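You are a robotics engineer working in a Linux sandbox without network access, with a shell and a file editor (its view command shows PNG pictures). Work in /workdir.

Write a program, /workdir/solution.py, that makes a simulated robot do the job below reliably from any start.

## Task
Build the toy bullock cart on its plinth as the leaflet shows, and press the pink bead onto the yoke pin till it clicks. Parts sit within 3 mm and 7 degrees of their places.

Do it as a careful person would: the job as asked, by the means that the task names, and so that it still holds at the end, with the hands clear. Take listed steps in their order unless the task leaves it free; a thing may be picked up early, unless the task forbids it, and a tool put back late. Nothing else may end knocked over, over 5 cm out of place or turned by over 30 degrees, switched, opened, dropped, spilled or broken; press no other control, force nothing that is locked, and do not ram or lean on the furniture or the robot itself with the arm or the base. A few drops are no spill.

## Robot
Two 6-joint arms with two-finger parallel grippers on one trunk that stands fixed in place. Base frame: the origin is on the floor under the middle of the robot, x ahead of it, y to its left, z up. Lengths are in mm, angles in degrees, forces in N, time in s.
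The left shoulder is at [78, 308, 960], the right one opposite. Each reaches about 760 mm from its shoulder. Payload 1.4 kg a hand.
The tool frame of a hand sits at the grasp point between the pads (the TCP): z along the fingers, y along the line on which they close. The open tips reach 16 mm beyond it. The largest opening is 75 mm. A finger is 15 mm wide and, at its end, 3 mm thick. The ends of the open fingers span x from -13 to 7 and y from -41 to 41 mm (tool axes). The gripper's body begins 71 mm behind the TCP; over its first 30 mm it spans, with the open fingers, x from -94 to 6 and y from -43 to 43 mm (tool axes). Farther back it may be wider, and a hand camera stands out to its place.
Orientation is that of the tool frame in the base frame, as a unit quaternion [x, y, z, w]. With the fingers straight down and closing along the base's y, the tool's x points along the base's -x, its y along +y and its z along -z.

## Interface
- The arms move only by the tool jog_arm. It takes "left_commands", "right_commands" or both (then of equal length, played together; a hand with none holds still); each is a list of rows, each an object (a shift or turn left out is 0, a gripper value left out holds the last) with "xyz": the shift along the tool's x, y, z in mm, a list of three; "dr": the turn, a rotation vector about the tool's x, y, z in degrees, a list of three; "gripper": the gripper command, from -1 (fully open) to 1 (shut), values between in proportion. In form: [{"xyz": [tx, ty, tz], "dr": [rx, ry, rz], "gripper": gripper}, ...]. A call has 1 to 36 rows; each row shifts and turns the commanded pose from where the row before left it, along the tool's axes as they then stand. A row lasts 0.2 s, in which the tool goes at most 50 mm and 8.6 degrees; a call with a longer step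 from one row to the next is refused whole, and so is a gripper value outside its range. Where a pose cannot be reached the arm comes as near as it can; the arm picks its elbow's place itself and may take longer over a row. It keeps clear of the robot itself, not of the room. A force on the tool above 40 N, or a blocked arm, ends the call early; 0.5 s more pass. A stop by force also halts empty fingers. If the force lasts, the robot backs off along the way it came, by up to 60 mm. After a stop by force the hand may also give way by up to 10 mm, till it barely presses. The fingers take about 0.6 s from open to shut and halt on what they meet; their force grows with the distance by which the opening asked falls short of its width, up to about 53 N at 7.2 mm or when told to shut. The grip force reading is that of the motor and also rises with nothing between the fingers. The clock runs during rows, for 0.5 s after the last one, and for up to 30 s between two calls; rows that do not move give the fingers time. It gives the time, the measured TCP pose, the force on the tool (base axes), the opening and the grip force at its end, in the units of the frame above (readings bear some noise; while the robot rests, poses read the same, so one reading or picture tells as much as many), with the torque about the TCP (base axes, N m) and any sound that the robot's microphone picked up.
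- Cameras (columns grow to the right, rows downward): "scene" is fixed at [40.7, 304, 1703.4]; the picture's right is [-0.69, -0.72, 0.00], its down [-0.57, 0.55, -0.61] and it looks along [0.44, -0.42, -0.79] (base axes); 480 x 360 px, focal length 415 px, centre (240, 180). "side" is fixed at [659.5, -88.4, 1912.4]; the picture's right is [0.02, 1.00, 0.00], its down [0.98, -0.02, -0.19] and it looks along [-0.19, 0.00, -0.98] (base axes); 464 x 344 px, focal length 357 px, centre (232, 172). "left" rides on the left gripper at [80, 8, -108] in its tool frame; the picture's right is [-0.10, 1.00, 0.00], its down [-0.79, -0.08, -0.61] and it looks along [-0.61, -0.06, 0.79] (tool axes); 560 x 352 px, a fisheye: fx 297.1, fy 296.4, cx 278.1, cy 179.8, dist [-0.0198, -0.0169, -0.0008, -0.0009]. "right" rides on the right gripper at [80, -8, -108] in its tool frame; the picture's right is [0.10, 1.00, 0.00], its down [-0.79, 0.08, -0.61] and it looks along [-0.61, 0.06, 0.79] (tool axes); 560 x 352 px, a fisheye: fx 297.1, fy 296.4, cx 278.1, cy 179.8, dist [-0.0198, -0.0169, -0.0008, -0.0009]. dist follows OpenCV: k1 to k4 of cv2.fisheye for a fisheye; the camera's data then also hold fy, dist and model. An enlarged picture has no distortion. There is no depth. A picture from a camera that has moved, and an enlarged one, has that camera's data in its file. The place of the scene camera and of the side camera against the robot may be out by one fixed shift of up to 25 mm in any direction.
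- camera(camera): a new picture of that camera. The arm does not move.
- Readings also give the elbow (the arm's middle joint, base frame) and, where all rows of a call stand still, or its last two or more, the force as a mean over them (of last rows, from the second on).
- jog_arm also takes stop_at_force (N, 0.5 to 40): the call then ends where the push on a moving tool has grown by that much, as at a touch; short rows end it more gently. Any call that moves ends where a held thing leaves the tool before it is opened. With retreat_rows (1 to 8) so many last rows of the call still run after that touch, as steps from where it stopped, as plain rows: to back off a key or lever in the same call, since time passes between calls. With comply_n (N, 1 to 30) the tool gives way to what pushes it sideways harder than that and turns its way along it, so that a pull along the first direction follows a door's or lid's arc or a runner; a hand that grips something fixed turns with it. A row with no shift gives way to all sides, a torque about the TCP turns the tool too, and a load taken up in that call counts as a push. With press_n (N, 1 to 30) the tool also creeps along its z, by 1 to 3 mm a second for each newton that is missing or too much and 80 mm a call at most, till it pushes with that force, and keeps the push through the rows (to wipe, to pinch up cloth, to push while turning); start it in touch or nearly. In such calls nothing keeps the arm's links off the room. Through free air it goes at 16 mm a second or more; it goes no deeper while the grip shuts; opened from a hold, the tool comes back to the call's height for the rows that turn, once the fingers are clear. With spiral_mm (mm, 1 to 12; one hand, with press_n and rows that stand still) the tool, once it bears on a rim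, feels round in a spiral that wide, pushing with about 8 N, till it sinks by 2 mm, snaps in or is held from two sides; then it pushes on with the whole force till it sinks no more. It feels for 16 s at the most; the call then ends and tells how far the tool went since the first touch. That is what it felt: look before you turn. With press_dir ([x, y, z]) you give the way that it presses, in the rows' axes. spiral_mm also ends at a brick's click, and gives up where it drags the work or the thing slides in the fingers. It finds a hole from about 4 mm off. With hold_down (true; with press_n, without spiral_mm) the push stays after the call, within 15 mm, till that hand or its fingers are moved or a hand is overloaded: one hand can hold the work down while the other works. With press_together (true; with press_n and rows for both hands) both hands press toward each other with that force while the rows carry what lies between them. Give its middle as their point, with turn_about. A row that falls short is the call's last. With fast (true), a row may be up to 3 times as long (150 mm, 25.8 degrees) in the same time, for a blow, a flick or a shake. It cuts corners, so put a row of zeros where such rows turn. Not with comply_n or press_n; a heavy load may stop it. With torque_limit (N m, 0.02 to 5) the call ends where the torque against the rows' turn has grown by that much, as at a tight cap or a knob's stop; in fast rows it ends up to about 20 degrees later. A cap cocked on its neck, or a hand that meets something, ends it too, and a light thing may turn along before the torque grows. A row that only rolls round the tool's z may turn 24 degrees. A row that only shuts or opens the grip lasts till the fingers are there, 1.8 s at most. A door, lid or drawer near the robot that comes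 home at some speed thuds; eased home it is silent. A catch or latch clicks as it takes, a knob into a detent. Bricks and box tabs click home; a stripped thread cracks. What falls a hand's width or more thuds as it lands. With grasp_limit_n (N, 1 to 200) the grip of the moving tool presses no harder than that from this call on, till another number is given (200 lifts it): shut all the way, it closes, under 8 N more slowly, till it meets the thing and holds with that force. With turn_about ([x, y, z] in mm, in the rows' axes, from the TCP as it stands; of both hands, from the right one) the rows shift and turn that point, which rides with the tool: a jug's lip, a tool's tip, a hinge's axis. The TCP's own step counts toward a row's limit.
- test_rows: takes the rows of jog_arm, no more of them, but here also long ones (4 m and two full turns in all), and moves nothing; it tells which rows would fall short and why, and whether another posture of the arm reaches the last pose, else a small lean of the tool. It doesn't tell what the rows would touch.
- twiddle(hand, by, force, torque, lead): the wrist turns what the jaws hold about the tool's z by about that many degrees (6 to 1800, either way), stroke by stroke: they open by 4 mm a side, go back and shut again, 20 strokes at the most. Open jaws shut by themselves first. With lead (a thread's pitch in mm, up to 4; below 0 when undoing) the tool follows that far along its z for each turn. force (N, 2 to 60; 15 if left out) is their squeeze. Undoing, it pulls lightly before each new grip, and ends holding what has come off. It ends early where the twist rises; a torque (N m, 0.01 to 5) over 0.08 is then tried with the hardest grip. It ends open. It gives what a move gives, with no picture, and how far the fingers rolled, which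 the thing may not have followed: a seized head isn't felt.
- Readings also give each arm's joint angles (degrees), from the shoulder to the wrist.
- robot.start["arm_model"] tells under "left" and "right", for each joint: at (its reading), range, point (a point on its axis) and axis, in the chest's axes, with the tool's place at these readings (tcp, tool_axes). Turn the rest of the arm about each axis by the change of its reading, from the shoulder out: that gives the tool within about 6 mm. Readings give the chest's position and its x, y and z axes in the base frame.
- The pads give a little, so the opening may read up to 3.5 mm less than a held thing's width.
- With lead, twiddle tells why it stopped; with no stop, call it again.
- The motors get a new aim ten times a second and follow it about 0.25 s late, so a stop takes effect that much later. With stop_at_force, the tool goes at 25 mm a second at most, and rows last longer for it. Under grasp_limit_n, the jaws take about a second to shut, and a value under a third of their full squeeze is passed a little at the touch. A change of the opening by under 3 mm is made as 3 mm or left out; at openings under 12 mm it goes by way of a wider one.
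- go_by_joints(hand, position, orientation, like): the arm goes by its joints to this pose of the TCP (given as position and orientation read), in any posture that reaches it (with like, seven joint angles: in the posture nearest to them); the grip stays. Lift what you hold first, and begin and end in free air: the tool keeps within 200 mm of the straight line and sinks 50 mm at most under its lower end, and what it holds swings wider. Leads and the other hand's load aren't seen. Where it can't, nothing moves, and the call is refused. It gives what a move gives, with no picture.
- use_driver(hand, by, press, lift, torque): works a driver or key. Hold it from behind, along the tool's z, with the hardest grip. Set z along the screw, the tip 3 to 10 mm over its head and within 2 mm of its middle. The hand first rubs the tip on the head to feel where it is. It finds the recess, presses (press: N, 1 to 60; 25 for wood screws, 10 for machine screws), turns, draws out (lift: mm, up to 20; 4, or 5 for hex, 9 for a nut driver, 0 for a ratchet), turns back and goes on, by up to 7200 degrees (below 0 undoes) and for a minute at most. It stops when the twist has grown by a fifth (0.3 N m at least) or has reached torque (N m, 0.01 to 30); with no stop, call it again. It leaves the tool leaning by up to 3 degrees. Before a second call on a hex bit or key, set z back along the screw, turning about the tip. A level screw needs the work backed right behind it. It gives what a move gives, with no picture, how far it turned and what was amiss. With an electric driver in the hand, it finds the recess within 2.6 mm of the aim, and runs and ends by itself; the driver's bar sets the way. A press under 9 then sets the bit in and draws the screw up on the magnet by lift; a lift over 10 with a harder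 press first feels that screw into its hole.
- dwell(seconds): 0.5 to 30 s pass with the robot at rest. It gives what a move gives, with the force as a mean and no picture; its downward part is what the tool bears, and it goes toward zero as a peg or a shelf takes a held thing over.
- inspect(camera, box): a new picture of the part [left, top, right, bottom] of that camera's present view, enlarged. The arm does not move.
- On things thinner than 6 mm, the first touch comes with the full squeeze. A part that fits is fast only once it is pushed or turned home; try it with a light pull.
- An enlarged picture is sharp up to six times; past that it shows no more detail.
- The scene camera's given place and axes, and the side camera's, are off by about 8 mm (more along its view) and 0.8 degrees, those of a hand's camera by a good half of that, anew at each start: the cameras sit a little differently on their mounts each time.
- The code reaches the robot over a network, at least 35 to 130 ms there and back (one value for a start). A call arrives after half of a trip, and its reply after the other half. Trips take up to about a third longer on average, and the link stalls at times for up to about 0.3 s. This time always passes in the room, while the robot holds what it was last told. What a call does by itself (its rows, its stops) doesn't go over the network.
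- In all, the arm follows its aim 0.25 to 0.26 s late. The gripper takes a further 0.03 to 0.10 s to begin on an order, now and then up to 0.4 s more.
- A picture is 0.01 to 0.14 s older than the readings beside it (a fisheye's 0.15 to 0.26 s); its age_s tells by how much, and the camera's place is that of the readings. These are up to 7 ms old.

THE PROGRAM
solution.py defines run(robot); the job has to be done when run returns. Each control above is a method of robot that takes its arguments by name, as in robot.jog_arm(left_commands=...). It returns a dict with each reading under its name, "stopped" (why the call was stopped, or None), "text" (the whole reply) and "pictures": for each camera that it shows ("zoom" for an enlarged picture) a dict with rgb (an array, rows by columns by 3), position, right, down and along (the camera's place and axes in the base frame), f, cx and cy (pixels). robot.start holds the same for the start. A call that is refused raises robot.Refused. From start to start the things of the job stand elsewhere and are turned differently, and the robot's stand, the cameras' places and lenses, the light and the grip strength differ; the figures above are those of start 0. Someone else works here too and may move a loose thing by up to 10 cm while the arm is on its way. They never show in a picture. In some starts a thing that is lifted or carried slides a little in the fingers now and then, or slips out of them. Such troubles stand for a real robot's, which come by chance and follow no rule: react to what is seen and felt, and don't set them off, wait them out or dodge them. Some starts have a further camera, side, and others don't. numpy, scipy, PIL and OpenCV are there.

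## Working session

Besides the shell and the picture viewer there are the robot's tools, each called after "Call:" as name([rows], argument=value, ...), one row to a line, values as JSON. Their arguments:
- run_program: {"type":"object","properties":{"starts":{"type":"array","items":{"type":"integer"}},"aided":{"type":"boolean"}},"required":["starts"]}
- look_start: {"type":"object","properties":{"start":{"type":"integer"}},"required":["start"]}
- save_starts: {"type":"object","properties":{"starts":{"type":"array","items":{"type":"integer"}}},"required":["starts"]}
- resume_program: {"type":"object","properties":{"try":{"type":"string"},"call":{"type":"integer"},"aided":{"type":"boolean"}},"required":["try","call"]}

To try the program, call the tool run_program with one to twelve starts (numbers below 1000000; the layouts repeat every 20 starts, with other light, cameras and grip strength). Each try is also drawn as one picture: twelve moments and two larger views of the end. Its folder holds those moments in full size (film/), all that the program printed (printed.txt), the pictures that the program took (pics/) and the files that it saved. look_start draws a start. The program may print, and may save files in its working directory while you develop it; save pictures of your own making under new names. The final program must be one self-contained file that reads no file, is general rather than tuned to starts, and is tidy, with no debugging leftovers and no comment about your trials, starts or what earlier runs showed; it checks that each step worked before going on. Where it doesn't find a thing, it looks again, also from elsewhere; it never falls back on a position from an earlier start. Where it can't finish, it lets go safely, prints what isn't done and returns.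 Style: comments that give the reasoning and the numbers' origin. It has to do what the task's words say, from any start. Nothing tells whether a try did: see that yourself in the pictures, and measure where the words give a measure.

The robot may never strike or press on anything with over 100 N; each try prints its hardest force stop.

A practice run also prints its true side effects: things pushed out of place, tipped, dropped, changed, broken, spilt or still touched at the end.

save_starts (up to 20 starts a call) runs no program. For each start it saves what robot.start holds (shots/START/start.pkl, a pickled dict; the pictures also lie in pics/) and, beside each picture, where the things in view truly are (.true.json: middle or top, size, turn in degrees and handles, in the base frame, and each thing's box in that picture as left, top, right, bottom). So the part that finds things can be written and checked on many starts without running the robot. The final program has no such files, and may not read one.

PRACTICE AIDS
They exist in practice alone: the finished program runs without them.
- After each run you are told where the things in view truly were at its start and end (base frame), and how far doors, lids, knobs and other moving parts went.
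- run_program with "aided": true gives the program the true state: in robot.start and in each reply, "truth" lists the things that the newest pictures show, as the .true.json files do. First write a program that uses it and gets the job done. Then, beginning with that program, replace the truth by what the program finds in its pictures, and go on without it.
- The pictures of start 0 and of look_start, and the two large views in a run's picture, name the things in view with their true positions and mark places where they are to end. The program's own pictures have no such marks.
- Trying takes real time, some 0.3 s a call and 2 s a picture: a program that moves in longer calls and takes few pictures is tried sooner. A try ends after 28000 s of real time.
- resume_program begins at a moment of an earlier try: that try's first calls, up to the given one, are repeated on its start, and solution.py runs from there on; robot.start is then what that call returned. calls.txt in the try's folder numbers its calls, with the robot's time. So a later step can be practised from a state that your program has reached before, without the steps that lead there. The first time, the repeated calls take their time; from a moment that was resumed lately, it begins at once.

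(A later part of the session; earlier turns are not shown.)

```bash
cd /workdir && cat src/h_move.py
```

```text
# ---------------------------------------------------------------- getting about, and looking

def around(point, radius):
    return point + radius * SPREAD_OUT


class Robot:
    """Both arms and all cameras, with what is known of the things."""

    PARKED = np.array([75, -5, 95, 80, 0, 0]) * DEG       # the left hand up and out to its side
    APART = 60      # a little nearer to each other, the robot holds the arms back by itself

    def __init__(self, robot):
        self.world = World()
        self.hands = [Hand(self.world, robot, name) for name in ('left', 'right')]
        self.cameras = [Camera(self.world, robot, name) for name in ('scene', 'side') if name in robot.start['pictures']]
        self.not_at = {name: [] for name in self.world.kinds}      # places that looked right from afar, and weren't
        self.unseen = collections.Counter()     # in how many pictures on end a thing has failed to show

    def other(self, hand):
        return self.hands[hand is self.hands[0]]

    @staticmethod
    def balls(hand, joints, opening):
        """The balls that cover an arm and what it holds, in each of these postures."""
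        centres, radii = arm_balls(hand.side, joints, np.full(len(joints), opening))
        tools = link_poses(hand.side, joints)[-1]
        if hand.held is not None:
            points = hand.held.shape.points
            points = np.vstack([points[(steps(100, 1) * len(points)).astype(int)], hand.held.shape.extremes[::2]])
            centres = np.hstack([centres, carry(tools @ hand.held.local, points)])
            radii = np.r_[radii, np.full(len(points), 2)]
        return carry(hand.true_pose(tools) @ inverse(tools), centres), radii

    def gaps_between_arms(self, hand, joints, others=()):
        """For each posture, the gap to the other arm as it stands and in the other postures given."""
        other = self.other(hand)
        (mine, radii), (theirs, their_radii) = (
            (centres[:, few], radii[few]) for centres, radii in (
                self.balls(hand, joints, OPEN), self.balls(other, np.array([other.joints, *others]), other.width))
            for few in [(radii > 10) | (np.arange(len(radii)) % 6 == 0)])
        gaps = [(cdist(mine.reshape(-1, 3), centres) - their_radii).min(1) for centres in theirs]
        return (np.min(gaps, 0).reshape(len(joints), -1) - radii).min(1)

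    def way_to(self, hand, goal, opening):
        """Postures that lead to the goal clear of all things, by raising or unfolding the arm if need be. The other
        arm is in the way only if it holds something. Returns the room to spare, the path and all postures along it."""
        room, best = Room(self.world, hand.held), (-np.inf,)
        detours = [(first, last, 0, 0) for first, last in sorted(itertools.product((0, 6, 13, 22, 34), repeat=2), key=sum)]
        detours += [(up, up, aside, out) for aside, out in ((0, 20), (0, 40), (20, 0), (40, 0), (30, 30)) for up in (0, 13)]
        for first, last, aside, out in detours:
            ends = [joints + DEG * np.array([hand.side * aside, -up, -out, 0, 0, 0])
                    for joints, up in ((hand.joints, first), (goal, last)) if up or aside or out]
            path = [hand.joints, *np.clip(np.reshape(ends, (-1, 6)), LOWEST - 5 * DEG, HIGHEST), goal]
            joints = np.vstack([np.linspace(a, b, int(abs(b - a).max() / (2 * DEG)) + 2) for a, b in zip(path, path[1:])])
            centres, radii = self.balls(hand, joints, max(opening, hand.width))
            gaps = room.gaps(centres, radii)
            if self.other(hand).held is not None:
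                gaps = np.minimum(gaps, self.gaps_between_arms(hand, joints) - self.APART + Room.FAR)
            # Near its ends a way can't be clearer than they are.
            travel = np.r_[0, np.cumsum(np.linalg.norm(np.diff(centres[:, 0], axis=0), axis=1))]
            needed = np.minimum(np.minimum(gaps[0] + 0.15 * travel, gaps[-1] + 0.15 * (travel[-1] - travel)), Room.FAR) - 4
            if (gaps - needed).min() > best[0]:
                best = (gaps - needed).min(), path[1:], joints
            if best[0] >= 0:
                break
        return best

    def travel(self, hand, goal, opening=None, elbow_room=50):
        """Takes an arm through free air to a posture. The other arm makes way, and leaves it that much room there."""
        if not np.all(np.isfinite(goal)):
            raise Trouble('the place is out of reach')
        _, path, joints = self.way_to(hand, goal, hand.width if opening is None else opening)
        gaps = self.gaps_between_arms(hand, joints)
        if gaps.min() < min(self.APART, gaps[0] - 5) or gaps[-1] < self.APART + elbow_room:
            self.park(self.other(hand))
        hand.shunned.append(goal)       # it stays so unless the arm gets there
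        hand.go(path, opening=opening)
        hand.shunned.pop()

    def park(self, hand):
        """Takes an empty hand out of the way; a part is never carried beyond the table."""
        goal = self.PARKED * (hand.side, 1, 1, 1, 1, 1)
        if hand.held is None and abs(goal - hand.joints).max() > 5 * DEG:
            hand.go(self.way_to(hand, goal, hand.width)[1])

    def viewpoints(self, hand, target, distances, steep, others):
        """For each direction of sight, the handiest posture in which the arm is clear of all else, with its cost."""
        azimuth, down, distance, roll = (grid.ravel() for grid in np.meshgrid(
            np.arange(-180, 180, 15) * DEG, np.arange(12, 90, 11) * DEG, distances, np.arange(0, 360, 30) * DEG, indexing='ij'))
        # The fingers fill one half of the picture, so the target goes into the other half.
        cameras = (shift(target) @ turn(Z, azimuth) @ turn(Y, down + 90 * DEG) @ turn(Z, roll)
                   @ shift(-distance[:, None] * Z) @ turn(X, -(10 + distance / 40) * DEG))
        joints = hand.joints_for(cameras @ inverse(hand.camera.local))
        costs = np.nan_to_num(hand.strain(joints) + ((down / DEG - steep) / 25) ** 2 + (distance - distances[0]) / 150
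                              + 0.6 * np.linalg.norm(joints - hand.joints, axis=-1), nan=np.inf, posinf=np.inf)
        by_roll = costs.reshape(-1, 12)
        usable = np.flatnonzero(by_roll < np.sort(by_roll)[:, 3:4])
        if len(usable) and self.other(hand).held is not None:
            usable = usable[self.gaps_between_arms(hand, joints[usable], others) > self.APART + 5]
        if len(usable):
            usable = usable[Room(self.world).gaps(*self.balls(hand, joints[usable], OPEN)) > 22]
        best = {(azimuth[k], down[k]): k for k in usable[np.argsort(-costs[usable])]}
        return [(costs[k], hand, joints[k]) for k in best.values()]

    def rank_views(self, hands, target, distances, steep, judge=None, sights=(), others=()):
        """Postures of these hands, if empty, in which the camera looks at the target from about that steeply above
        (degrees), best first. The judge tells the cost of what a camera would see; earlier lines of sight are shunned."""
        options = sum((self.viewpoints(hand, target, distances, steep, others) for hand in hands if hand.held is None), [])
        ranked, real = [], self.world.remember()
        for cost, hand, joints in sorted(options, key=lambda option: option[0])[:60]:
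            if cost < min([option[0] for option in ranked], default=np.inf) or len(ranked) < 4:
                hand.stand(joints, OPEN)
                sight = unit(target - hand.camera.pose()[:3, 3])
                cost += sum(5 * np.exp(-(angle_between(sight, other) / (30 * DEG)) ** 2) for other in sights)
                ranked.append((cost + (0 if judge is None else judge(hand.camera)), hand, joints, sight))
                self.world.restore(real)
        return sorted(ranked, key=lambda option: option[0])

    def take_view(self, ranked, sights):
        """Goes to the first of these views to which there is a clear way. Returns its camera, or None."""
        for _, hand, joints, sight in ranked[:8]:
            if self.way_to(hand, joints, OPEN)[0] > -8:
                self.travel(hand, joints, OPEN, 0)
                sights.append(sight)
                return hand.camera

    def view(self, things, points, distances, steep, sights):
        """Brings a hand's camera to where a picture of these points shows most of these things."""
        def judge(camera):
            shown = [min(1, e.worth.sum() / 30) for e in self.world.edges(camera.preview(points), things, 50)]
            return 8 * (1 - sum(shown) / len(things))

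        target = (points.min(0) + points.max(0)) / 2
        return self.take_view(self.rank_views(self.hands, target, distances, steep, judge if things else None, sights), sights)

    def look(self, camera, points, *focus):
        return self.read(camera.zoom(points), *focus)

    def read(self, picture, *focus):
        """Corrects the belief by a picture. If a thing in focus doesn't fit, the picture is read again, allowing for
        a small and then a large jolt. A part near it that fits badly is then set loose, too: knocked askew, it would drag
        its base along. The picture then tells each thing's support."""
        world, camera = self.world, picture.camera
        things = [thing for thing in world.scenery if isinstance(thing, Thing) and (not focus or thing.large or any(
            np.linalg.norm(thing.middle() - other.middle()) < other.shape.reach + 60 for other in focus))]
        things += [finger for hand in self.hands for finger in hand.fingers if camera.hand is not None]
        before, best, strays = world.remember(), -np.inf, []
        for jolt in (0, 1, 3):
            for hand in self.hands:     # the joints have some play even at rest
                hand.wander(0.7 + 12 * jolt ** 2 * (hand is camera.hand or hand.held in focus))
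            for thing in strays:
                thing.jolt(jolt if thing in focus else 3)
            edges = world.track(picture, things)
            support = {e.thing: e.support for e in edges}
            worth = sum(support.get(thing, world.FAIR) for thing in focus) - 0.03 * jolt
            if worth > best:
                best, picture.support, after = worth, support, world.remember()
                picture.edges, picture.jolt = edges, jolt  # DEV
            world.restore(before)
            strays += [thing for thing in dict.fromkeys([*focus, *world.parts]) if thing not in strays
                       and support.get(thing, 1) < thing.good - 0.05 * (jolt > 0)]
            if all(picture.support.get(thing, 1) >= thing.good - 0.07 * (jolt > 0) for thing in focus):
                break
        world.restore(after)
        for thing, support in picture.support.items():
            self.unseen[thing] = (self.unseen[thing] + 1) * (support < 0.33)
        return picture

    def allowed(self, thing):
        """Where a thing can be: the trays stand to either side, the leaflet behind."""
        low, high = {'left tray': ((280, 50), (800, 570)), 'right tray': ((280, -600), (800, -80)), 'plinth': ((230, -350), (800, 300)),
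                     'leaflet': ((680, -500), (1100, 500))}.get(thing.name, ((200, -750), (850, 750)))

        def allowed(points):
            fine = np.all((points[..., :2] > low) & (points[..., :2] < high), -1)
            if not thing.large:
                fine = fine & self.world.on_table(points, (8, 40))
            for place in self.not_at[thing.name]:
                fine = fine & (np.linalg.norm((points - place)[..., :2], axis=-1) > 18)
            return fine
        return allowed

    def seek_in(self, pictures, things):
        world = self.world
        all_odds = [Odds(picture, world.scenery) for picture in pictures]
        for thing in things:
            if thing not in world.scenery and world.find(thing, all_odds, self.allowed(thing)):
                # Of a tray, a look from afar is enough.
                thing.checked = thing.large and thing is not world.plinth
                if thing.large:
                    for picture in pictures:
                        world.track(picture, [other for other in world.scenery if other.rides_on(thing)])

    @staticmethod
    def patch(x, y, half_x, half_y):
        return np.array([(x + a, y + b, z) for a in (-half_x, half_x) for b in (-half_y, half_y) for z in (TABLE_TOP, TABLE_TOP + 60)])

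    def search(self, things):
        """Seeks whichever of these things have no known place: with the fixed cameras, then from above with a hand."""
        world = self.world

        def missing():
            return [thing for thing in things if thing not in world.scenery]

        for camera in self.cameras:
            if missing():
                for hand in self.hands:
                    self.park(hand)
                pictures = [self.look(camera, self.patch(520, y, 260, 250)) for y in (-400, -30, 340)]
                wide = camera.zoom(self.patch(620, 0, 400, 700) + 250 * np.outer(np.arange(8) == 7, Z))
                if world.table not in world.scenery:
                    world.see_table(pictures + [wide])
                    self.seek_in(pictures, [world.left_tray, world.right_tray, world.plinth])
                    self.seek_in([wide], [world.leaflet])
                if camera.name == 'scene':      # the things found so far have corrected the camera's place
                    world.see_table(pictures + [wide])
                self.seek_in(pictures, things)
        edge = world.table.pose()[0, 3] + world.table.shape.points[:, 0].min()
        places = [np.array([edge + x, y, TABLE_TOP + 20]) for x in (110, 330) for y in (-480, -240, 0, 240, 480)]
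        while missing() and places:
            # The search spreads from where the thing was last seen or, at first, from the side where such parts are kept.
            first = missing()[0]
            hint = first.middle() if first.local[:3, 3].any() else (500, 350 if first.name in ('linchpin', 'bead') else -450, TABLE_TOP)
            points = self.patch(*places.pop(np.argmin(np.linalg.norm(np.subtract(places, hint), axis=1)))[:2], 140, 150)
            camera = self.view([], points, (300, 360), 70, [])
            if camera is not None:
                self.seek_in([self.look(camera, points)], things)
        return not missing()

    def refind(self, thing, picture, radius):
        """Finds a thing anew near its believed place, however it may lie there."""
        world, place, before = self.world, thing.middle(), self.world.remember()
        end_for_end = shift(thing.shape.middle) @ turn(X, np.pi) @ shift(-thing.shape.middle)
        believed = [(None, thing.pose())] + [(None, thing.pose() @ end_for_end)] * thing.kind.round
        world.hide(thing)
        found = world.find(thing, [Odds(picture, world.scenery)],
                           lambda points: np.linalg.norm((points - place)[..., :2], axis=-1) < radius, believed)
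        if not found:
            world.restore(before)
        thing.checked = found
        return found

    def spot(self, camera, thing, points):
        """Whether a thing shows about where it is believed to be; in doubt it is sought anew around there."""
        picture = self.look(camera, points, thing)
        thing.support = picture.support.get(thing, 0)
        return (thing.support >= thing.good and self.world.overhang(thing) < 4) or self.refind(thing, picture, 20 + thing.shape.reach / 2)

    def inspect_closely(self, thing):
        """Whether the thing is near its believed place. One clear view is enough, or two poor ones that agree."""
        sights, places, reach = [], [], thing.shape.reach
        thing.jolt(1 if thing.large else 4)
        for _ in range(3):
            points = around(thing.middle(), reach + 40)
            camera = self.view([thing], points, reach + np.array([170, 240, 320]), 70 if thing.parent is None else 50, sights)
            if camera is None:
                break
            if (self.spot(camera, thing, points) if thing.large else self.refind(thing, self.look(camera, points), 45)
                    ) or self.refind(thing, self.look(camera, around(thing.middle(), reach + 120)), 150):
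                agrees = any(np.linalg.norm(thing.middle() - place) < 5 for place in places)
                if thing.support > thing.good - (0.12 if agrees else 0.03):
                    return True
                places.append(thing.middle())
            elif not places and (thing.parent is None or len(sights) > 1):
                break
        return False

    def locate(self, thing):
        """Makes sure, from near by, where and how a thing lies."""
        if isinstance(thing.parent, Thing):
            self.locate(thing.parent)
        for _ in range(5):
            if thing in self.world.scenery and thing.checked:
                return
            if not self.search([thing]):
                break
            thing.checked = self.inspect_closely(thing)
            if not thing.checked:
                self.not_at[thing.name].append(thing.middle())
                self.world.lose(thing)
        self.not_at[thing.name] = []
        if not (thing in self.world.scenery and thing.checked):
            raise Trouble(f'the {thing.name} is nowhere to be seen')
```

```bash
cd /workdir && cat src/f_arm.py
```

```text
# ---------------------------------------------------------------- the arms
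# Joints: heading, shoulder, elbow, wrist pitch, wrist yaw, roll. The lengths are those of the robot's arm model.

UPPER_ARM, FOREARM, WRIST, TOOL = (0, 0, 264), (-60, 0, 245), (0, 0, 74), (44, 0, 166.3)
JOINT_AXES, LINKS = (Z, Y, Y, Y, -X, Z), ((20, 0, 0), UPPER_ARM, FOREARM, WRIST, (0, 0, 0), TOOL)
# The stops, less a margin. With the elbow straighter than this the hand sways for seconds, unseen by the readings.
LOWEST, HIGHEST = np.array([-120, -60, 36, -85, -80, -115]) * DEG, np.array([120, 110, 165, 85, 80, 115]) * DEG
# Friction makes a joint stop this far short of its command after a sudden step, and after a steady move (measured).
BAND, LAG = np.array([[0.26, 1.2, 0.8, 0.7, 0.6, 0.5], [0.27, 1.2, 0.95, 1.1, 0.62, 0.55]]) * DEG
SCATTER = np.array([0.3, 0.25, 0.2, 0.18, 0.12, 0.1]) * DEG         # of a small turn; the first joint also has play
TICK = 0.1 * DEG        # joints are read in such steps
STIFFNESS = np.array([80, 80, 80, 10, 10, 10]) * 1000.0     # N mm a radian; from how joints lag under a known push
HELD_UP = np.array([2.5, 4.5, 4.5, 4.5, 4, 4]) * DEG        # twice the most that a joint falls short in free air
OPEN = 75
GENTLY = 0.1        # of the full speed: 24 mm a second, at which a touch on the table stays far under 40 N


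def link_poses(side, joints):
    """The frames at the shoulder, elbow, wrist pitch, wrist centre (twice) and TCP."""
    pose, poses = shift(60, 300 * side, 960), []
    for axis, link, angle in zip(JOINT_AXES, LINKS, np.moveaxis(joints, -1, 0)):
        pose = pose @ turn(axis, angle) @ shift(link)
        poses.append(pose)
    return poses


def joints_for(side, poses):
    """The joint angles that give these TCP poses, with the elbow up; NaN beyond the arm's reach."""
    x, y, z = np.moveaxis(poses[..., :3, :3], (-1, -2), (0, 1))
    wrist = TOOL[0] * -x + TOOL[2] * -z + np.moveaxis(poses[..., :3, 3] - (60, 300 * side, 960), -1, 0)
    heading = np.arctan2(wrist[1], wrist[0])
    cos, sin = np.cos(heading), np.sin(heading)
    pitch = np.arctan2(cos * z[0] + sin * z[1], z[2]) % (2 * np.pi)
    yaw = np.arcsin(np.clip(cos * z[1] - sin * z[0], -1, 1))
    roll = np.arctan2(cos * x[1] - sin * x[0], cos * y[1] - sin * y[0])
    out = np.hypot(wrist[0], wrist[1]) - LINKS[0][0] - WRIST[2] * np.sin(pitch)
    up, upper, fore = wrist[2] - WRIST[2] * np.cos(pitch), UPPER_ARM[2], np.linalg.norm(FOREARM)
    bend = (out ** 2 + up ** 2 - upper ** 2 - fore ** 2) / (2 * upper * fore)
    bend = np.arccos(np.where(abs(bend) < 1, bend, np.nan))
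    shoulder = np.arctan2(out, up) - np.arctan2(fore * np.sin(bend), upper + fore * np.cos(bend))
    elbow = bend - np.arctan2(FOREARM[0], FOREARM[2])
    return np.stack([heading, shoulder, elbow, pitch - shoulder - elbow, yaw, roll], -1)


def camera_pose(data):
    axes = np.c_[data['right'], data['down'], data['along']]
    return frame(Rotation.from_matrix(axes).as_matrix(), data['position'])


class Camera(Node):
    """A camera; its given place is off by a little that stays the same throughout."""

    def __init__(self, world, robot, name, hand=None):
        super().__init__(world, name)
        self.robot, self.hand, self.lens = robot, hand, robot.start['pictures'][name]
        self.mount = camera_pose(self.lens) if hand is None else inverse(hand.reading) @ camera_pose(self.lens)
        self.put(hand, self.mount, *((0.8, 16) if hand is None else (0.5, 3.5)))

    def box(self, points):
        """The corners of the part of the camera's view that holds these points, as far as they are in it."""
        lens, size = self.lens, np.array(self.lens['rgb'].shape[1::-1])
        seen = carry(inverse(self.pose()), points)
        off_axis = np.minimum(angle_between(seen, Z), 80 * DEG)[:, None]
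        pixels = (lens['cx'], lens['cy']) + lens['f'] * unit(seen[:, :2]) * (off_axis if 'dist' in lens else np.tan(off_axis))
        low, high = np.clip(pixels.min(0), 0, size), np.clip(pixels.max(0), 0, size)
        half = np.maximum((high - low) / 2, size / 12)          # it is sharp up to six times
        middle = np.clip((low + high) / 2, half, size - half)
        return np.array([middle - half, middle + half]).astype(int)

    def zoom(self, points):
        return Picture(self.robot.inspect(camera=self.name, box=self.box(points).ravel().tolist())['pictures']['zoom'], self)

    def preview(self, points):
        """The view that a hand's enlarged picture of these points would have."""
        lens, size = self.lens, np.full(2, self.lens['rgb'].shape[1])
        corners = np.array(list(itertools.product(*(self.box(points) - (lens['cx'], lens['cy'])).T))) / lens['f']
        corners = unit(corners) * np.tan(np.minimum(np.linalg.norm(corners, axis=1, keepdims=True), 1.1))
        focal = size[0] / np.ptp(corners, axis=0).max()
        return View(self, focal, (size - focal * (corners.min(0) + corners.max(0))) / 2, size)


class Hand(Node):
    """An arm. Its node is the true tool frame: the reading, turned and shifted about the TCP (in base axes) by an
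    error of which one part lasts and one part wanders as the arm moves."""

    LASTING, WANDERING = np.repeat([3.5 * DEG, 6], 3), np.repeat([1.1 * DEG, 3.5], 3)
    SETTLE = 2      # rows of rest after a move; before that the hand still swings and pictures lag

    def __init__(self, world, robot, name):
        super().__init__(world, name, size=12)
        self.robot, self.side, self.held = robot, 1 if name == 'left' else -1, None
        self.errors, self.reading = np.zeros(12), None
        self.shunned = []       # postures that the arm has failed to get to
        world.spread[self.slots, self.slots] = np.diag(np.r_[self.LASTING, self.WANDERING] ** 2)
        self.fingers = [Node(world, 'finger', finger_shape(side), 0) for side in (1, -1)]
        palm = Node(world, 'palm', palm_shape(), 0)
        self.limbs = [Node(world, 'limb', Shape([rod('unknown', -np.array(link), (0, 0, 0), 50)], 30, 30), 0) for link in LINKS[1:4]]
        for node in self.fingers + [palm]:
            node.parent = self
        self.body = self.fingers + [palm] + self.limbs
        world.scenery += self.body
        world.hands.append(self)
        self.take_in(robot.start)
        self.camera = Camera(world, robot, name, self)
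        self.band, self.lag = BAND.copy(), LAG.copy()
        self.lose_aim()

    def motion(self):
        motion = np.zeros((6, len(self.belief.spread)))
        motion[:, self.slots] = np.tile(adjoint(shift(self.local[:3, 3])), 2)
        return motion

    def correct(self, step):
        self.errors = self.errors + step
        self.local = self.true_pose(self.reading)

    def true_pose(self, reading, sign=1):
        """The true pose at a reading, or with sign -1 the reading at a true pose."""
        error = sign * (self.errors[:6] + self.errors[6:])
        return frame(turn(error[:3])[:3, :3] @ reading[..., :3, :3], reading[..., :3, 3] + error[3:])

    def joints_for(self, poses):
        return joints_for(self.side, self.true_pose(poses, -1))

    def strain(self, joints):
        """The cost of a posture: 0 well within the joints' ranges, rising toward their ends, infinite beyond."""
        room = np.minimum(joints - LOWEST, HIGHEST - joints) / DEG
        cost = np.sum(np.clip(1 - room / (10, 10, 22, 12, 20, 14), 0, 1) ** 2, -1)
        for other in self.shunned:
            cost = cost + 1.5 * np.exp(-np.sum((joints - other) ** 2, -1) / (30 * DEG) ** 2)
        return np.where(np.all(room > 0, -1), 4 * cost, np.inf)

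    def wander(self, travel):
        """The wandering error is renewed over some 200 mm of travel."""
        keep, slots, spread = np.exp(-travel / 200), slice(self.slots.start + 6, self.slots.stop), self.belief.spread
        spread[slots] *= keep
        spread[:, slots] *= keep
        spread[slots, slots] += np.diag(self.WANDERING ** 2 * (1 - keep ** 2))
        self.errors = self.errors * np.repeat([1, keep], 6)

    def stand(self, joints, width):
        """Sets the arm's frames to a posture, a real or an imagined one."""
        poses = link_poses(self.side, joints)
        if self.reading is not None:
            step = inverse(self.reading) @ poses[-1]
            self.wander(np.linalg.norm(step[:3, 3]) + 200 * np.linalg.norm(rotvec(step)))
        self.joints, self.width, self.reading, self.local = joints, width, poses[-1], self.true_pose(poses[-1])
        for finger, side in zip(self.fingers, (1, -1)):
            finger.local = shift(0, side * width / 2, 0)
        for limb, pose in zip(self.limbs, poses[1:]):
            limb.local = pose

    def take_in(self, reply):
        """Takes the pose from the joints' readings; the reading of the pose itself has more noise."""
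        heading, shoulder, _, elbow, pitch, yaw, roll = np.array(reply[self.name + '_joint angles']) * DEG
        self.stand(np.array([-self.side * heading, shoulder, elbow, pitch, self.side * (yaw - 90 * DEG), -self.side * roll]),
                   reply[self.name + '_grip_width'])

    def lose_aim(self):
        """The aim is the posture to which the motors pull. It can't be read, only reckoned from the rows sent (which
        add up to aim + bias) and from where the joints stop. Once the robot has set it by itself, that starts anew."""
        self.aim, self.bias, self.aim_known = self.joints.copy(), np.zeros(6), np.zeros(6, bool)

    def rows(self, aims, paces):
        """Rows that take the aim through these postures, straight in the joints and at such shares of the full speed."""
        joints, self.aim = [self.aim + self.bias], aims[-1]
        for aim, pace in zip(np.add(aims, self.bias), np.broadcast_to(paces, len(aims))):
            for count in itertools.count(1):
                poses = link_poses(self.side, np.linspace(joints[-1], aim, count + 1))[-1]
                moves = inverse(poses[:-1]) @ poses[1:]
                size = max(np.linalg.norm(moves[:, :3, 3], axis=1).max() / 48, np.linalg.norm(rotvec(moves), axis=1).max() / (8.4 * DEG))
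                if size < pace:
                    break
            joints += list(np.linspace(joints[-1], aim, count + 1)[1:])
        poses = link_poses(self.side, np.array(joints))[-1]
        moves = inverse(poses[:-1]) @ poses[1:]
        return [{'xyz': xyz, 'dr': dr} for xyz, dr in zip(moves[:, :3, 3].tolist(), (rotvec(moves) / DEG).tolist())]

    def send(self, rows):
        """Plays rows."""
        for first in range(0, len(rows), 36):
            try:
                reply = self.robot.jog_arm(**{self.name + '_commands': rows[first:first + 36]})
            except self.robot.Refused as refusal:
                self.lose_aim()
                raise Trouble(f'a move was refused: {refusal}')
            if self.held is not None and any(sound in str(reply.get('heard')) for sound in ('snap', 'click')):
                self.held.must_click = False
            stopped = reply['stopped'] or next((key for key in reply if 'out of reach' in key), None)
            if stopped and self.held is not None:
                reply = self.robot.dwell(seconds=0.6)       # if the part is gone, the fingers show it by then
            for hand in self.belief.hands:      # an arm at rest creeps, too
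                hand.take_in(reply)
            if stopped:
                self.lose_aim()
            for hand in self.belief.hands:
                hand.check_hold()
            if stopped:
                raise Trouble(f'a move of the {self.name} arm ended early: {stopped}')

    def check_hold(self):
        """Fingers that lose a part shut all the way."""
        if self.held is not None and self.width < 0.5:
            part, self.held = self.held, None
            part.hand_over(None)
            part.local, part.checked = self.belief.settle(part.shape, part.local), False
            raise Trouble(f'the {part.name} slipped out of the {self.name} hand')

    def relax(self, *rows):
        """Takes the aim back to the joints, so that the arm no longer pushes; then plays these rows."""
        self.send(self.rows([self.joints], 1) + list(rows))

    def go(self, path, pace=1.0, opening=None, free=True):
        """Goes through these postures. Each joint's aim leads by what friction takes in its direction, and by nothing
        where it is to stand; at a slow pace that lead is taken up first, so that the joints start together.
        A free move is one that should touch nothing."""
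        aims, last, far = [self.aim], self.joints, np.sum(abs(np.diff([self.joints, *path], axis=0))) > 15 * DEG
        paces = []
        for joints, speed in zip(path, np.broadcast_to(pace, len(path))):
            change = joints - last
            ways = np.sign(change) * (abs(change) > TICK)
            if speed < 1 and np.any(abs(last + 0.9 * ways * self.band - aims[-1]) > 0.6 * self.band):
                aims.append(last + 0.9 * ways * self.band)
                paces.append(max(speed, 0.4))
            aims.append(joints + ways * self.lag)
            paces.append(speed)
            last = joints
        rows = self.rows(aims[1:], paces) + [{} for _ in range(self.SETTLE if far else 1)]
        if opening is not None:
            rows[0]['gripper'] = 1 - 2 * opening / OPEN
        self.send(rows)
        if free and (self.held is None or not self.held.large):       # under the plinth's weight the arm sags
            if self.aim_known.all() and np.any(abs(last - self.joints) > HELD_UP):
                log('      held up', ((last - self.joints) / DEG).round(1))
                self.relax()
                self.lose_aim()
                raise Trouble(f'something holds the {self.name} arm up')
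            known = self.aim_known
            self.learn_friction(self.lag, LAG, ways * (abs(change) > 3 * TICK), last - self.joints, 0.25)
            # A bias that outlasts long moves is a fault in the sum of the rows.
            self.bias = self.bias * np.where(known, 0.7 if far else 1, 0.1)

    def learn_friction(self, band, usual, ways, miss, gain):
        """A joint that falls short has its aim elsewhere than reckoned, or a wider band. The bias is bounded,
        since it may just as well be a touch that holds the joint back."""
        most = np.where(self.aim_known, 2, 6) * DEG
        bias = np.clip(self.bias + abs(ways) * np.where(self.aim_known, gain, 0.8) * miss, -most, most)
        band[:] = np.clip(band + 0.3 * gain * self.aim_known * ways * miss, 0.7 * usual, 1.4 * usual)
        self.aim, self.bias, self.aim_known = self.aim + self.bias - bias, bias, self.aim_known | (ways != 0)

    def nudge(self, change):
        """Turns some joints a little while friction holds the rest. From rest a joint jumps by half a degree at least,
        so smaller turns are made by a pulse of one row: the drive passes on 0.6 of that, and the joint makes 0.7 of
        what lies beyond its band. Returns False if the joints act as though the hand had met something."""
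        start, ways, small = self.joints, np.sign(change), abs(change) < 0.65 * DEG
        change = np.where(small, change, change - 0.15 * DEG * ways)        # going too far would cost more
        lead = np.where(small, (change / 0.7 + ways * self.band) / 0.6, change + ways * self.band)
        aims = [start + lead, start + ~small * lead, start + ~small * change]
        if np.any(abs(self.aim - start) > 0.5 * self.band):
            aims.insert(0, start)
        self.send(self.rows(aims, 1))
        miss = start + change - self.joints + 0.5 * TICK * ways * (self.joints == start)
        if np.any(self.aim_known & (abs(miss) > 1.3 * DEG + 0.15 * abs(change))):
            log('      nudge blocked', (miss / DEG).round(1))
            self.relax()
            return False
        self.learn_friction(self.band, BAND, ways, miss / np.where(small, 0.7, 1), np.where(small, 0.45, 0.25))
        return True

    def line(self, start, end):
        """Postures along the straight line between two true poses."""
        count = int(np.linalg.norm(end[:3, 3] - start[:3, 3]) / 30) + 1
        shares = np.arange(1, count + 1) / count
        path = self.joints_for(shift(np.outer(shares, end[:3, 3] - start[:3, 3])) @ start @ turn(rotvec(inverse(start) @ end), shares))
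        # Planning keeps a margin that may be used up here.
        if not np.all((path > LOWEST - np.array([3, 3, 10, 3, 6, 3]) * DEG) & (path < HIGHEST + 3 * DEG)):
            raise Trouble(f'the {self.name} arm does not reach')
        return list(path)

    def slide(self, *poses, pace=0.6, **options):
        """Goes to true poses in straight lines, all at one pace or each at its own."""
        lines = list(map(self.line, (self.pose(), *poses), poses))
        self.go(sum(lines, []), np.repeat(np.broadcast_to(pace, len(poses)), [len(line) for line in lines]), **options)

    def withdraw(self, move, pace=0.4):
        """Gets away from a touch by that shift or, where the arm can't do so, by rising from the shoulder."""
        try:
            path = self.line(self.pose(), shift(move) @ self.pose())
        except Trouble:
            path = [self.joints - np.eye(6)[1] * np.linalg.norm(move) / 450]
        self.go(path, pace, free=False)

    def rates(self, points):
        """How points that ride on the tool move as each joint turns (joints, points, 3)."""
        places = carry(self.true_pose(link_poses(self.side, self.joints + 1e-4 * np.eye(7, 6))[-1]), points)
        return (places[:6] - places[6]) / 1e-4

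    def leader(self, points, way):
        """The joint that moves these points most nearly along that line, and by how much for each radian."""
        rates = self.rates(points).mean(1)
        joint = np.argmax(abs(unit(rates[:5]) @ way))
        return joint, rates[joint] @ way

    def fewest_turns(self, points, miss, tolerance, way=None):
        """The change of joints that makes up for the miss of these points best, counting the scatter and the tilt that
        each joint brings. If a way is given, the joint that leads along it is free, and only the miss across it counts."""
        rates, free = self.rates(points), [] if way is None else [self.leader(points, way)[0]]
        if way is not None:     # it matters less that the points arrive together
            rates, miss = (v - 0.6 * ((v - v.mean(-2, keepdims=True)) @ way)[..., None] * way for v in (rates, miss))
        options = []
        for count in range(4):
            for joints in itertools.combinations([joint for joint in range(6) if joint not in free], count):
                joints, change = list(joints), np.zeros(6)
                change[joints + free] = np.linalg.lstsq(rates[joints + free].reshape(-1, miss.size).T, miss.ravel(), 1e-6)[0]
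                left = np.linalg.norm(miss - np.tensordot(change, rates, 1), axis=1).max()
                if count == 0 and left < tolerance:
                    return change, True
                tilt = np.linalg.norm([change[0], change[1:4].sum(), change[4], 0.4 * change[5]]) / DEG
                scatter = ((SCATTER ** 2 + (0.15 * change) ** 2) * dot(rates, rates).mean(1) + 0.02) @ (abs(change) > TICK / 2)
                options.append((left ** 2 + 0.15 * (scatter + tilt ** 2), left, change))
        _, left, change = min(options[1:], key=lambda option: option[0])
        return (change, False) if left < options[0][1] - 0.25 else (options[0][2], True)

    def trim(self, points, targets, way=None, gap=0, tolerance=1.8):
        """Brings points that ride on the tool to their targets, step by step and with as few joints as will do,
        while friction holds the others. With a way (outward), they stop about that gap short of the targets, where
        one joint alone can take them on: its path is then free of scatter. Returns how far they were moved (infinite
        after a touch)."""
        start, misses = carry(self.pose(), points), [np.inf] * 2
        for _ in range(6):
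            miss = targets - carry(self.pose(), points)
            misses.append(np.linalg.norm(miss, axis=1).max())
            if way is None and misses[-1] > max(3, 0.7 * misses[-3]):       # two steps have brought it no nearer
                return np.inf
            change, done = self.fewest_turns(points, miss, tolerance, way)
            if way is not None:
                joint, rate = self.leader(points, way)
                change[joint] += gap / rate
                change[joint] *= not -gap < change[joint] * rate < 0.55 * gap
                done = done and change[joint] == 0
            log('      trim', (targets - carry(self.pose(), points)).round(1).tolist(), (change / DEG).round(2), done)
            if done:
                break
            if not self.nudge(change * (abs(change) > 0.3 * TICK)):
                return np.inf
        return np.linalg.norm(carry(self.pose(), points) - start, axis=1).max()

    def led_on(self, points, way, distance):
        """The posture in which the leading joint alone has moved these points that far along the way."""
        joint, rate = self.leader(points, way)
        return self.joints + np.eye(6)[joint] * distance / rate

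    def stab(self, points, targets, way, depth):
        """Takes the points on by the leading joint alone till they are 3 mm past the targets, then straight on."""
        entered = self.led_on(points, way, np.mean((targets - carry(self.pose(), points)) @ way) - 3)
        pose = self.true_pose(link_poses(self.side, entered)[-1])
        end = shift(np.mean(targets - carry(pose, points), 0) - depth * way) @ pose
        self.go([entered] + self.line(pose, end), GENTLY, free=False)

    def bear(self, point, loads):
        """Bears on what the hand touches with each load in turn: a force (N) at that point of the tool and a torque
        (N mm) about it, in base axes. The wrist is so soft that an aim which merely lay beyond the touch would bend it;
        instead each joint's aim leads by its share of the load."""
        tools = self.true_pose(link_poses(self.side, self.joints + 1e-4 * np.eye(7, 6))[-1]) @ shift(point)
        rates = np.c_[tools[:6, :3, 3] - tools[6, :3, 3], rotvec(tools[:6] @ inverse(tools[6]))] / 1e-4
        leads = np.asarray(loads) @ rates.T / STIFFNESS
        leads += self.band * np.clip(3 * leads / self.band, -1, 1)
        self.send(self.rows(list(self.joints + leads), 0.35) + [{}])

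    def grip(self, opening):
        self.relax({'gripper': 1 - 2 * opening / OPEN}, {})
```

```bash
cd /workdir && cat src/e_world.py
```

```text
# ---------------------------------------------------------------- the things of the job

class Kind:
    """A shape with the ways in which it comes to rest, each as its own direction that then points up (it may be put
    down in the first few, the steady ones), its number of equal positions about z, and where it can be pinched.
    The makeshift pinches are good only for bringing it to a better place. A wheel fits in any position,
    but is alike to the fingers only from spoke to spoke."""

    ROUND = 24

    def __init__(self, shape, rests, steady=1, folds=1, pinches=(), yaws=np.arange(0, 360, 15), flips=(0,), makeshifts=(),
                 spokes=ROUND):
        self.shape, self.pinches, self.makeshifts, self.grasps, self.round = shape, pinches, makeshifts, {}, folds == self.ROUND
        self.copies = np.vstack([turn(Z, np.arange(folds) * 2 * np.pi / folds) @ turn(X, flip * DEG) for flip in flips])
        self.alike = np.arange(len(self.copies)) % (self.ROUND // spokes) == 0
        rests = [inverse(along(up)) if abs(unit(up)[2]) < 1 else turn(X, np.arccos(up[2])) for up in rests]
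        turns = [turn(Z, DEG * yaws[:1 if self.round and abs(rest[2, 2]) > 0.999 else None]) @ rest for rest in rests]
        self.turns, self.steady_turns = np.vstack(turns), np.vstack([some[::2] for some in turns[:steady]])


def lying(degrees):
    """The upward direction of a turned part that lies with its top end raised by that angle."""
    return np.cos(degrees * DEG), 0, np.sin(degrees * DEG)


def pinches_round(axis, point, across, cost=0.0):
    """Pinches (point, line of closing, cost) all round a turned stretch."""
    return [(point, turn(axis, angle * DEG)[:3, :3] @ across, cost) for angle in range(0, 180, 15)]


BY_EDGES = 5     # the cost of such a pinch


def bar_pinches(places, height):
    """A bar is best held by two faces; if the arm can't reach so, two opposite edges will do."""
    return [((x, 0, height / 2), (0, np.cos(angle * DEG), np.sin(angle * DEG)), cost + BY_EDGES * (angle % 90 > 0)) for x, cost in places
            for angle in (0, 90, 12, -12, 22, -22, 32, -32)]


def make_kinds():
    askew, bar, endless, neck = np.arange(-18, 19, 6), [Z, Y, -Y], Kind.ROUND, unit((24.7, 0, 5.1))

    def turned(shape, rests, steady, *heights):
        """A part that lies close by a tray's side can only be taken aslant or, if it is short, by its ends."""
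        aslant = [((0, 0, heights[0][0]), (0, np.cos(angle * DEG), side * np.sin(angle * DEG)), BY_EDGES)
                  for side in (1, -1) for angle in (22, 45, 68)]
        by_ends = [(shape.middle * Z, way, BY_EDGES) for way in (Z, -Z) if shape.reach < 20]
        return Kind(shape, rests, steady, endless, [((0, 0, z), Y, cost) for z, cost in heights], makeshifts=aslant + by_ends)

    # Of a bullock that lies far off, the arm may reach only the upper edge of the base, and that only aslant.
    by_base = [((-2, 5.5 * side, 3.3), (0, side * np.sin(angle * DEG), np.cos(angle * DEG)), BY_EDGES + angle / 5)
               for side in (1, -1) for angle in (25, 38, 48, 56)]
    return {
        'leaflet': Kind(leaflet_shape(), [Z], yaws=askew),
        'left tray': Kind(left_tray_shape(), [Z], yaws=askew),
        'right tray': Kind(right_tray_shape(), [Z], yaws=askew),
        'plinth': Kind(plinth_shape(), [Z], 1, 1, pinches_round(Z, (BED_X + PEG_X, 0, 61), Y), np.arange(0, 360, 10)),
        'bullock': Kind(bullock_shape(), [Z, Y, -Y, (-0.79, 0, 0.62)], 3, 1,
                        [pinch for x in (-24, -12, -3, 8) for pinch in pinches_round(X, (x, 0, BACK), Y, -min(x + 12, 0) / 8)]
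                        + pinches_round(neck, (37, 0, 52.9), Y, 4)[::2] + [((x, y, 3.3), Z, 4) for x in (-2, 30) for y in (-6, 6)]
                        + [((x, y, 17), X if y else Y, 4) for x in (19.9, -24) for y in (-7, 0, 7)], makeshifts=by_base),
        'bed': Kind(bed_shape(), [(-0.09, 0, 1), Z, -Z], 1, 1, [((x, 0, DECK / 2), Y, 0) for x in (-20, 20)]
                    + [pinch for y in (-46, 46) for pinch in pinches_round(Y, (0, y, AXLE_Z), X, 3)]),
        # A wheel is held by the faces of its rim; one that lies flat, by a spoke.
        'wheel': Kind(wheel_shape(), [lying(80), lying(-80), X], 2, endless,
                      [(carry(turn(Z, angle * DEG), 37 * X), Z, 0) for angle in (0, 15, 30)]
                      + [(radius * X, Y, 4) for radius in (19, 22, 25)], flips=(0, 180), spokes=8),
        'linchpin': turned(linchpin_shape(), [lying(0), Z, -Z, lying(22)], 1, (9, 0)),
        'driver': turned(driver_shape(), [lying(0), Z, -Z], 1, (57.5, 0.3), (31, 0), (9, 0.5)),
        'churn': turned(churn_shape(), [lying(-8), Z, -Z, lying(28)], 1, (42.5, 0), (14.5, 0.3)),
        'red stake': turned(stake_shape('red'), [lying(0), Z], 1, (34, 0), (22, 0.2)),
        'yellow stake': turned(stake_shape('yellow'), [lying(0), Z], 1, (34, 0), (22, 0.2)),
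        'rail': Kind(rail_shape(), bar, 3, 2, bar_pinches([(0, 0), (10, 0.3), (30, 1)], 8)),
        'yoke': Kind(yoke_shape(), bar, 3, 2, bar_pinches([(0, 0.5), (13, 0), (42, 1)], 6.7)),
        'bead': turned(bead_shape(), [lying(0), Z, lying(78), -Z], 3, (9.5, 0)),
    }


class Thing(Node):
    def __init__(self, world, name):
        self.kind = world.kinds[name]
        super().__init__(world, name, self.kind.shape)
        self.homes = []         # (tray, pose on it): where such a part is kept
        self.seats = []         # (base, pose on it): where it belongs
        self.checked = True     # false while its pose is only a guess from afar
        self.support = 0.0      # the share of its edges that showed when it was last found
        self.large = self.shape.reach > 140         # plinth, trays and leaflet, which can only stand flat on the table
        self.good = world.GOOD - 0.08 * (name in ('bullock', 'plinth', 'bed'))      # many of their edges are faint
        self.grips = []         # (hand, grasp): how it has been taken so far
        self.must_click = name == 'bead'        # till the click has been heard

    def jolt(self, size):
        """Allows for a push: what lies loose slides and turns; what is held or fitted may tilt, too."""
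        if self.parent is None:
            level = 0.03 if self.large else 0.4
            self.loosen(size * np.array([level, level, 1]) * 150 / (60 + self.shape.reach), size * np.array([2.5, 2.5, level]))
        else:
            self.loosen(2.5 * size, 1.2 * size)


class World(Belief):
    """All things on the table, and how they are found in pictures."""

    def __init__(self):
        super().__init__()
        self.kinds, self.hands = make_kinds(), []
        self.table = Node(self, 'table')
        self.leaflet, self.left_tray, self.right_tray, self.plinth = (
            Thing(self, name) for name in ('leaflet', 'left tray', 'right tray', 'plinth'))

        left, right, across = self.left_tray, self.right_tray, turn(Z, -90 * DEG)
        self.parts = []
        for name, tray, pose in (
                [('bed', left, shift(BED_AT) @ across)]
                + [('wheel', left, shift(place) @ along(X)) for place in WHEELS_AT]
                + [('red stake' if 0 < k < 5 else 'yellow stake', right, shift(place)) for k, place in enumerate(STAKES_AT)]
                + [('rail', right, shift(place) @ across) for place in RAILS_AT] + [('yoke', right, shift(YOKE_AT) @ across)]):
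            self.parts.append(Thing(self, name))
            self.parts[-1].homes = [(tray, pose)]
            self.parts[-1].put(tray, pose, 1.5, np.array([1.2, 1.2, 0.4]))
        self.bed, self.racked = self.parts[0], list(self.parts)
        self.plinth_place, self.plinth_stops = np.eye(4), []        # where it is to stand, and where it may on the way
        for name, tray, holes in (('bullock', None, []), ('bullock', None, []), ('driver', right, RIGHT_HOLES),
                                  ('churn', right, RIGHT_HOLES), ('bead', None, []), ('linchpin', left, LEFT_HOLES),
                                  ('linchpin', left, LEFT_HOLES)):
            self.parts.append(Thing(self, name))
            self.parts[-1].homes = [(tray, shift(*hole, 0)) for hole in holes]

    def named(self, name):
        return [part for part in self.parts if part.name == name]

    def doubt_all(self):
        """A failure may come from a wrong belief, so the next pictures get more weight against all that could mislead."""
        for hand in self.hands:
            self.spread[hand.slots, hand.slots] += np.diag(np.r_[hand.LASTING / 2, hand.WANDERING / 2] ** 2)
        for thing in self.leaflet, self.left_tray, self.right_tray, self.plinth:
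            thing.jolt(1.5)

    def hide(self, thing):
        self.scenery = [other for other in self.scenery if not other.rides_on(thing)]

    def lose(self, thing):
        """A thing that isn't where it was believed to be has no place till it is found again."""
        self.hide(thing)
        thing.hand_over(None)
        thing.checked = False

    def ground(self, points, without=()):
        """The height of what lies under the points: table, tray, plinth or bed."""
        height = np.full(points.shape[:-1], float(TABLE_TOP))
        for slab, half, top in ((self.left_tray, TRAY_HALF, 0), (self.right_tray, TRAY_HALF, 0), (self.plinth, PLINTH_HALF, SLAB),
                                (self.bed, DECK_HALF, DECK)):
            if slab in self.scenery and slab not in without and (slab is not self.bed or slab.parent is not None):
                height[np.all(abs(carry(inverse(slab.pose()), points)[..., :2]) < half, -1)] = slab.pose()[2, 3] + top
        return height

    def settle(self, shape, poses):
        """The poses, raised or lowered till the shape just touches the ground."""
        points = carry(poses, shape.extremes)
        ground = TABLE_TOP if shape.reach > 140 else self.ground(points)
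        return shift((ground - points[..., 2]).max(-1)[..., None] * Z) @ poses

    def overhang(self, thing):
        """How far a loose thing's middle lies beyond all that it could rest on. From one side, a turned part looks
        much the same whether it leans toward the camera or away; only a pose that it can keep is likely."""
        points = carry(thing.pose(), thing.shape.points)
        heights = np.maximum(points[:, 2] - self.ground(points), 0)
        feet = points[heights < heights.min() + 1.5 + 0.15 * thing.shape.reach] - thing.middle()
        return max(0, -(feet[:, :2] @ unit(SPREAD_OUT[::9, :2]).T).max(0).min()) * (thing.parent is None)

    def on_table(self, points, margins):
        """Whether the points lie over the table, at least that far from its near edge and from its sides."""
        low, high = self.table.shape.points.min(0)[:2] + margins, self.table.shape.points.max(0)[:2] - margins
        points = carry(inverse(self.table.pose()), points)[..., :2]
        return np.all((points > low) & (points < high), -1)

    def see_table(self, pictures):
        """Takes the rectangle round all large blue patches before the robot for the table; its near edge sets the direction."""
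        points = []
        for picture in pictures:
            hue = opponent(picture.reduced(2).rgb)[..., 1:]
            blue = cv2.morphologyEx(np.uint8(np.all((hue < (-0.05, -0.07)) & (hue > -0.5), -1)), cv2.MORPH_OPEN, np.ones((5, 5)))
            _, labels, sizes, _ = cv2.connectedComponentsWithStats(blue)
            for label in np.flatnonzero(sizes[1:, 4] > 0.02 * blue.size):
                patch = picture.level_points(2 * np.argwhere(labels == label + 1)[:, ::-1] + 0.5, TABLE_TOP)
                if np.mean(np.all(abs(patch[:, :2] - (600, 0)) < (250, 500), 1)) > 0.1:
                    points.append(patch)
        points = np.vstack(points)
        points = points[(abs(points[:, 0] - 550) < 350) & (abs(points[:, 1]) < 900)]
        poses = shift(0, -50, TABLE_TOP) @ turn(Z, np.arange(-10, 10, 0.5) * DEG)
        points = carry(inverse(poses), points[ConvexHull(points[:, :2]).vertices])
        best = np.argmax(points[..., 0].min(1))
        (near, right, _), left = points[best].min(0), points[best, :, 1].max()
        self.table.shape = Shape([box('table', (near, near + 900), (right, left), (-1, 0))], 50, 100)
        self.place(self.table, None, poses[best], 0, 0)

    def place(self, thing, parent, local, degrees, mm):
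        """Enters a thing as found there, with the parts that are racked on it or fitted to it."""
        thing.put(parent, local, degrees, mm)
        self.hide(thing)
        self.scenery += [thing] + [part for part in self.parts if part is not thing and part.rides_on(thing)]

    def try_out(self, thing, odds, parent, local):
        """Enters a thing at a guessed pose and fits it to the picture. Returns the share of its edges found."""
        picture = odds.picture
        if parent is not None:
            self.place(thing, parent, local, 2, np.array([0.5, 0.5, 0.3]))
        elif thing.large:
            self.place(thing, None, local, np.array([0.1, 0.1, 8]), np.array([40, 40, 0.1]))
        else:
            # Near the edge of a tray it may well lean on that edge.
            uneven = np.ptp(self.ground(thing.shape.reach * SPREAD_OUT + carry(local, thing.shape.middle))) > 0
            self.place(thing, None, local, np.array([14, 14, 20] if uneven else [4, 4, 20]), np.array([25, 25, 5 if uneven else 1.2]))
        group = [other for other in self.scenery if other.rides_on(thing)]
        pixels = thing.shape.reach * picture.focal / picture.project(thing.middle())[1]
        moved = np.zeros(len(self.spread))
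        for size in [size for size in (4, 2) if pixels > 25 * size]:
            moved = self.fit(picture.reduced(size), group, self.spread, moved, [(4, 3, 2.5, 2), (2.5, 2, 1.5)], 150)[0]
        _, self.spread, edges = self.fit(picture, group, self.spread, moved, [(3, 2.5, 2), (2, 1.5, 1.2)], 250)
        return sum(e.support * e.worth.sum() for e in edges) / (sum(e.worth.sum() for e in edges) + 2)

    def find(self, thing, all_odds, allowed, believed=()):
        """Seeks a thing in these pictures, at the allowed points, and enters it if it is there."""
        shape, guesses = thing.shape, []
        for odds in all_odds:
            for seed in odds.seeds(shape, allowed, 2 if thing.large else 5):
                guesses += [(score, odds, None, pose) for score, pose in odds.best_poses(
                    shape, thing.kind.turns, seed, lambda poses: self.settle(shape, poses), 3)]
            for base, local in [*thing.homes, *thing.seats, *believed]:
                pose = local if base is None else base.pose() @ local
                if (base is None or base in self.scenery) and allowed(carry(pose, shape.middle)):
                    guesses.append((1.2 * odds.score(shape, pose[None], 1)[0], odds, base, local))
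        before, best, least = self.remember(), (0, None), 0.12 * np.median([shape.face(way)[2] for way in (50, 100, 150)])
        for score, odds, parent, local in sorted(guesses, key=lambda guess: -guess[0])[:5 if thing.large else 15]:
            if 0.55 * score > best[0]:      # else it could hardly win
                thing.support = support = self.try_out(thing, odds, parent, local)
                merit = odds.score(shape, thing.pose()[None], 0.5)[0] * support ** 3
                DEBUG.append((thing.name, score, support, merit, thing.middle()))
                if support > self.FAIR + 0.05 and merit > least and self.on_table(thing.middle(), (-5, 20)):
                    # Of two poses that fit alike, the one in a rack or seat is the likelier.
                    merit *= max(0.4, 1 - self.overhang(thing) / 8) if parent is None else 1.3
                    if merit > best[0]:
                        best = merit, self.remember()
                self.restore(before)
        if best[0] > 0:
            self.restore(best[1])
            for odds in all_odds:
                odds.add([other for other in self.scenery if other.rides_on(thing)])
        return best[0] > 0


DEBUG = []
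```

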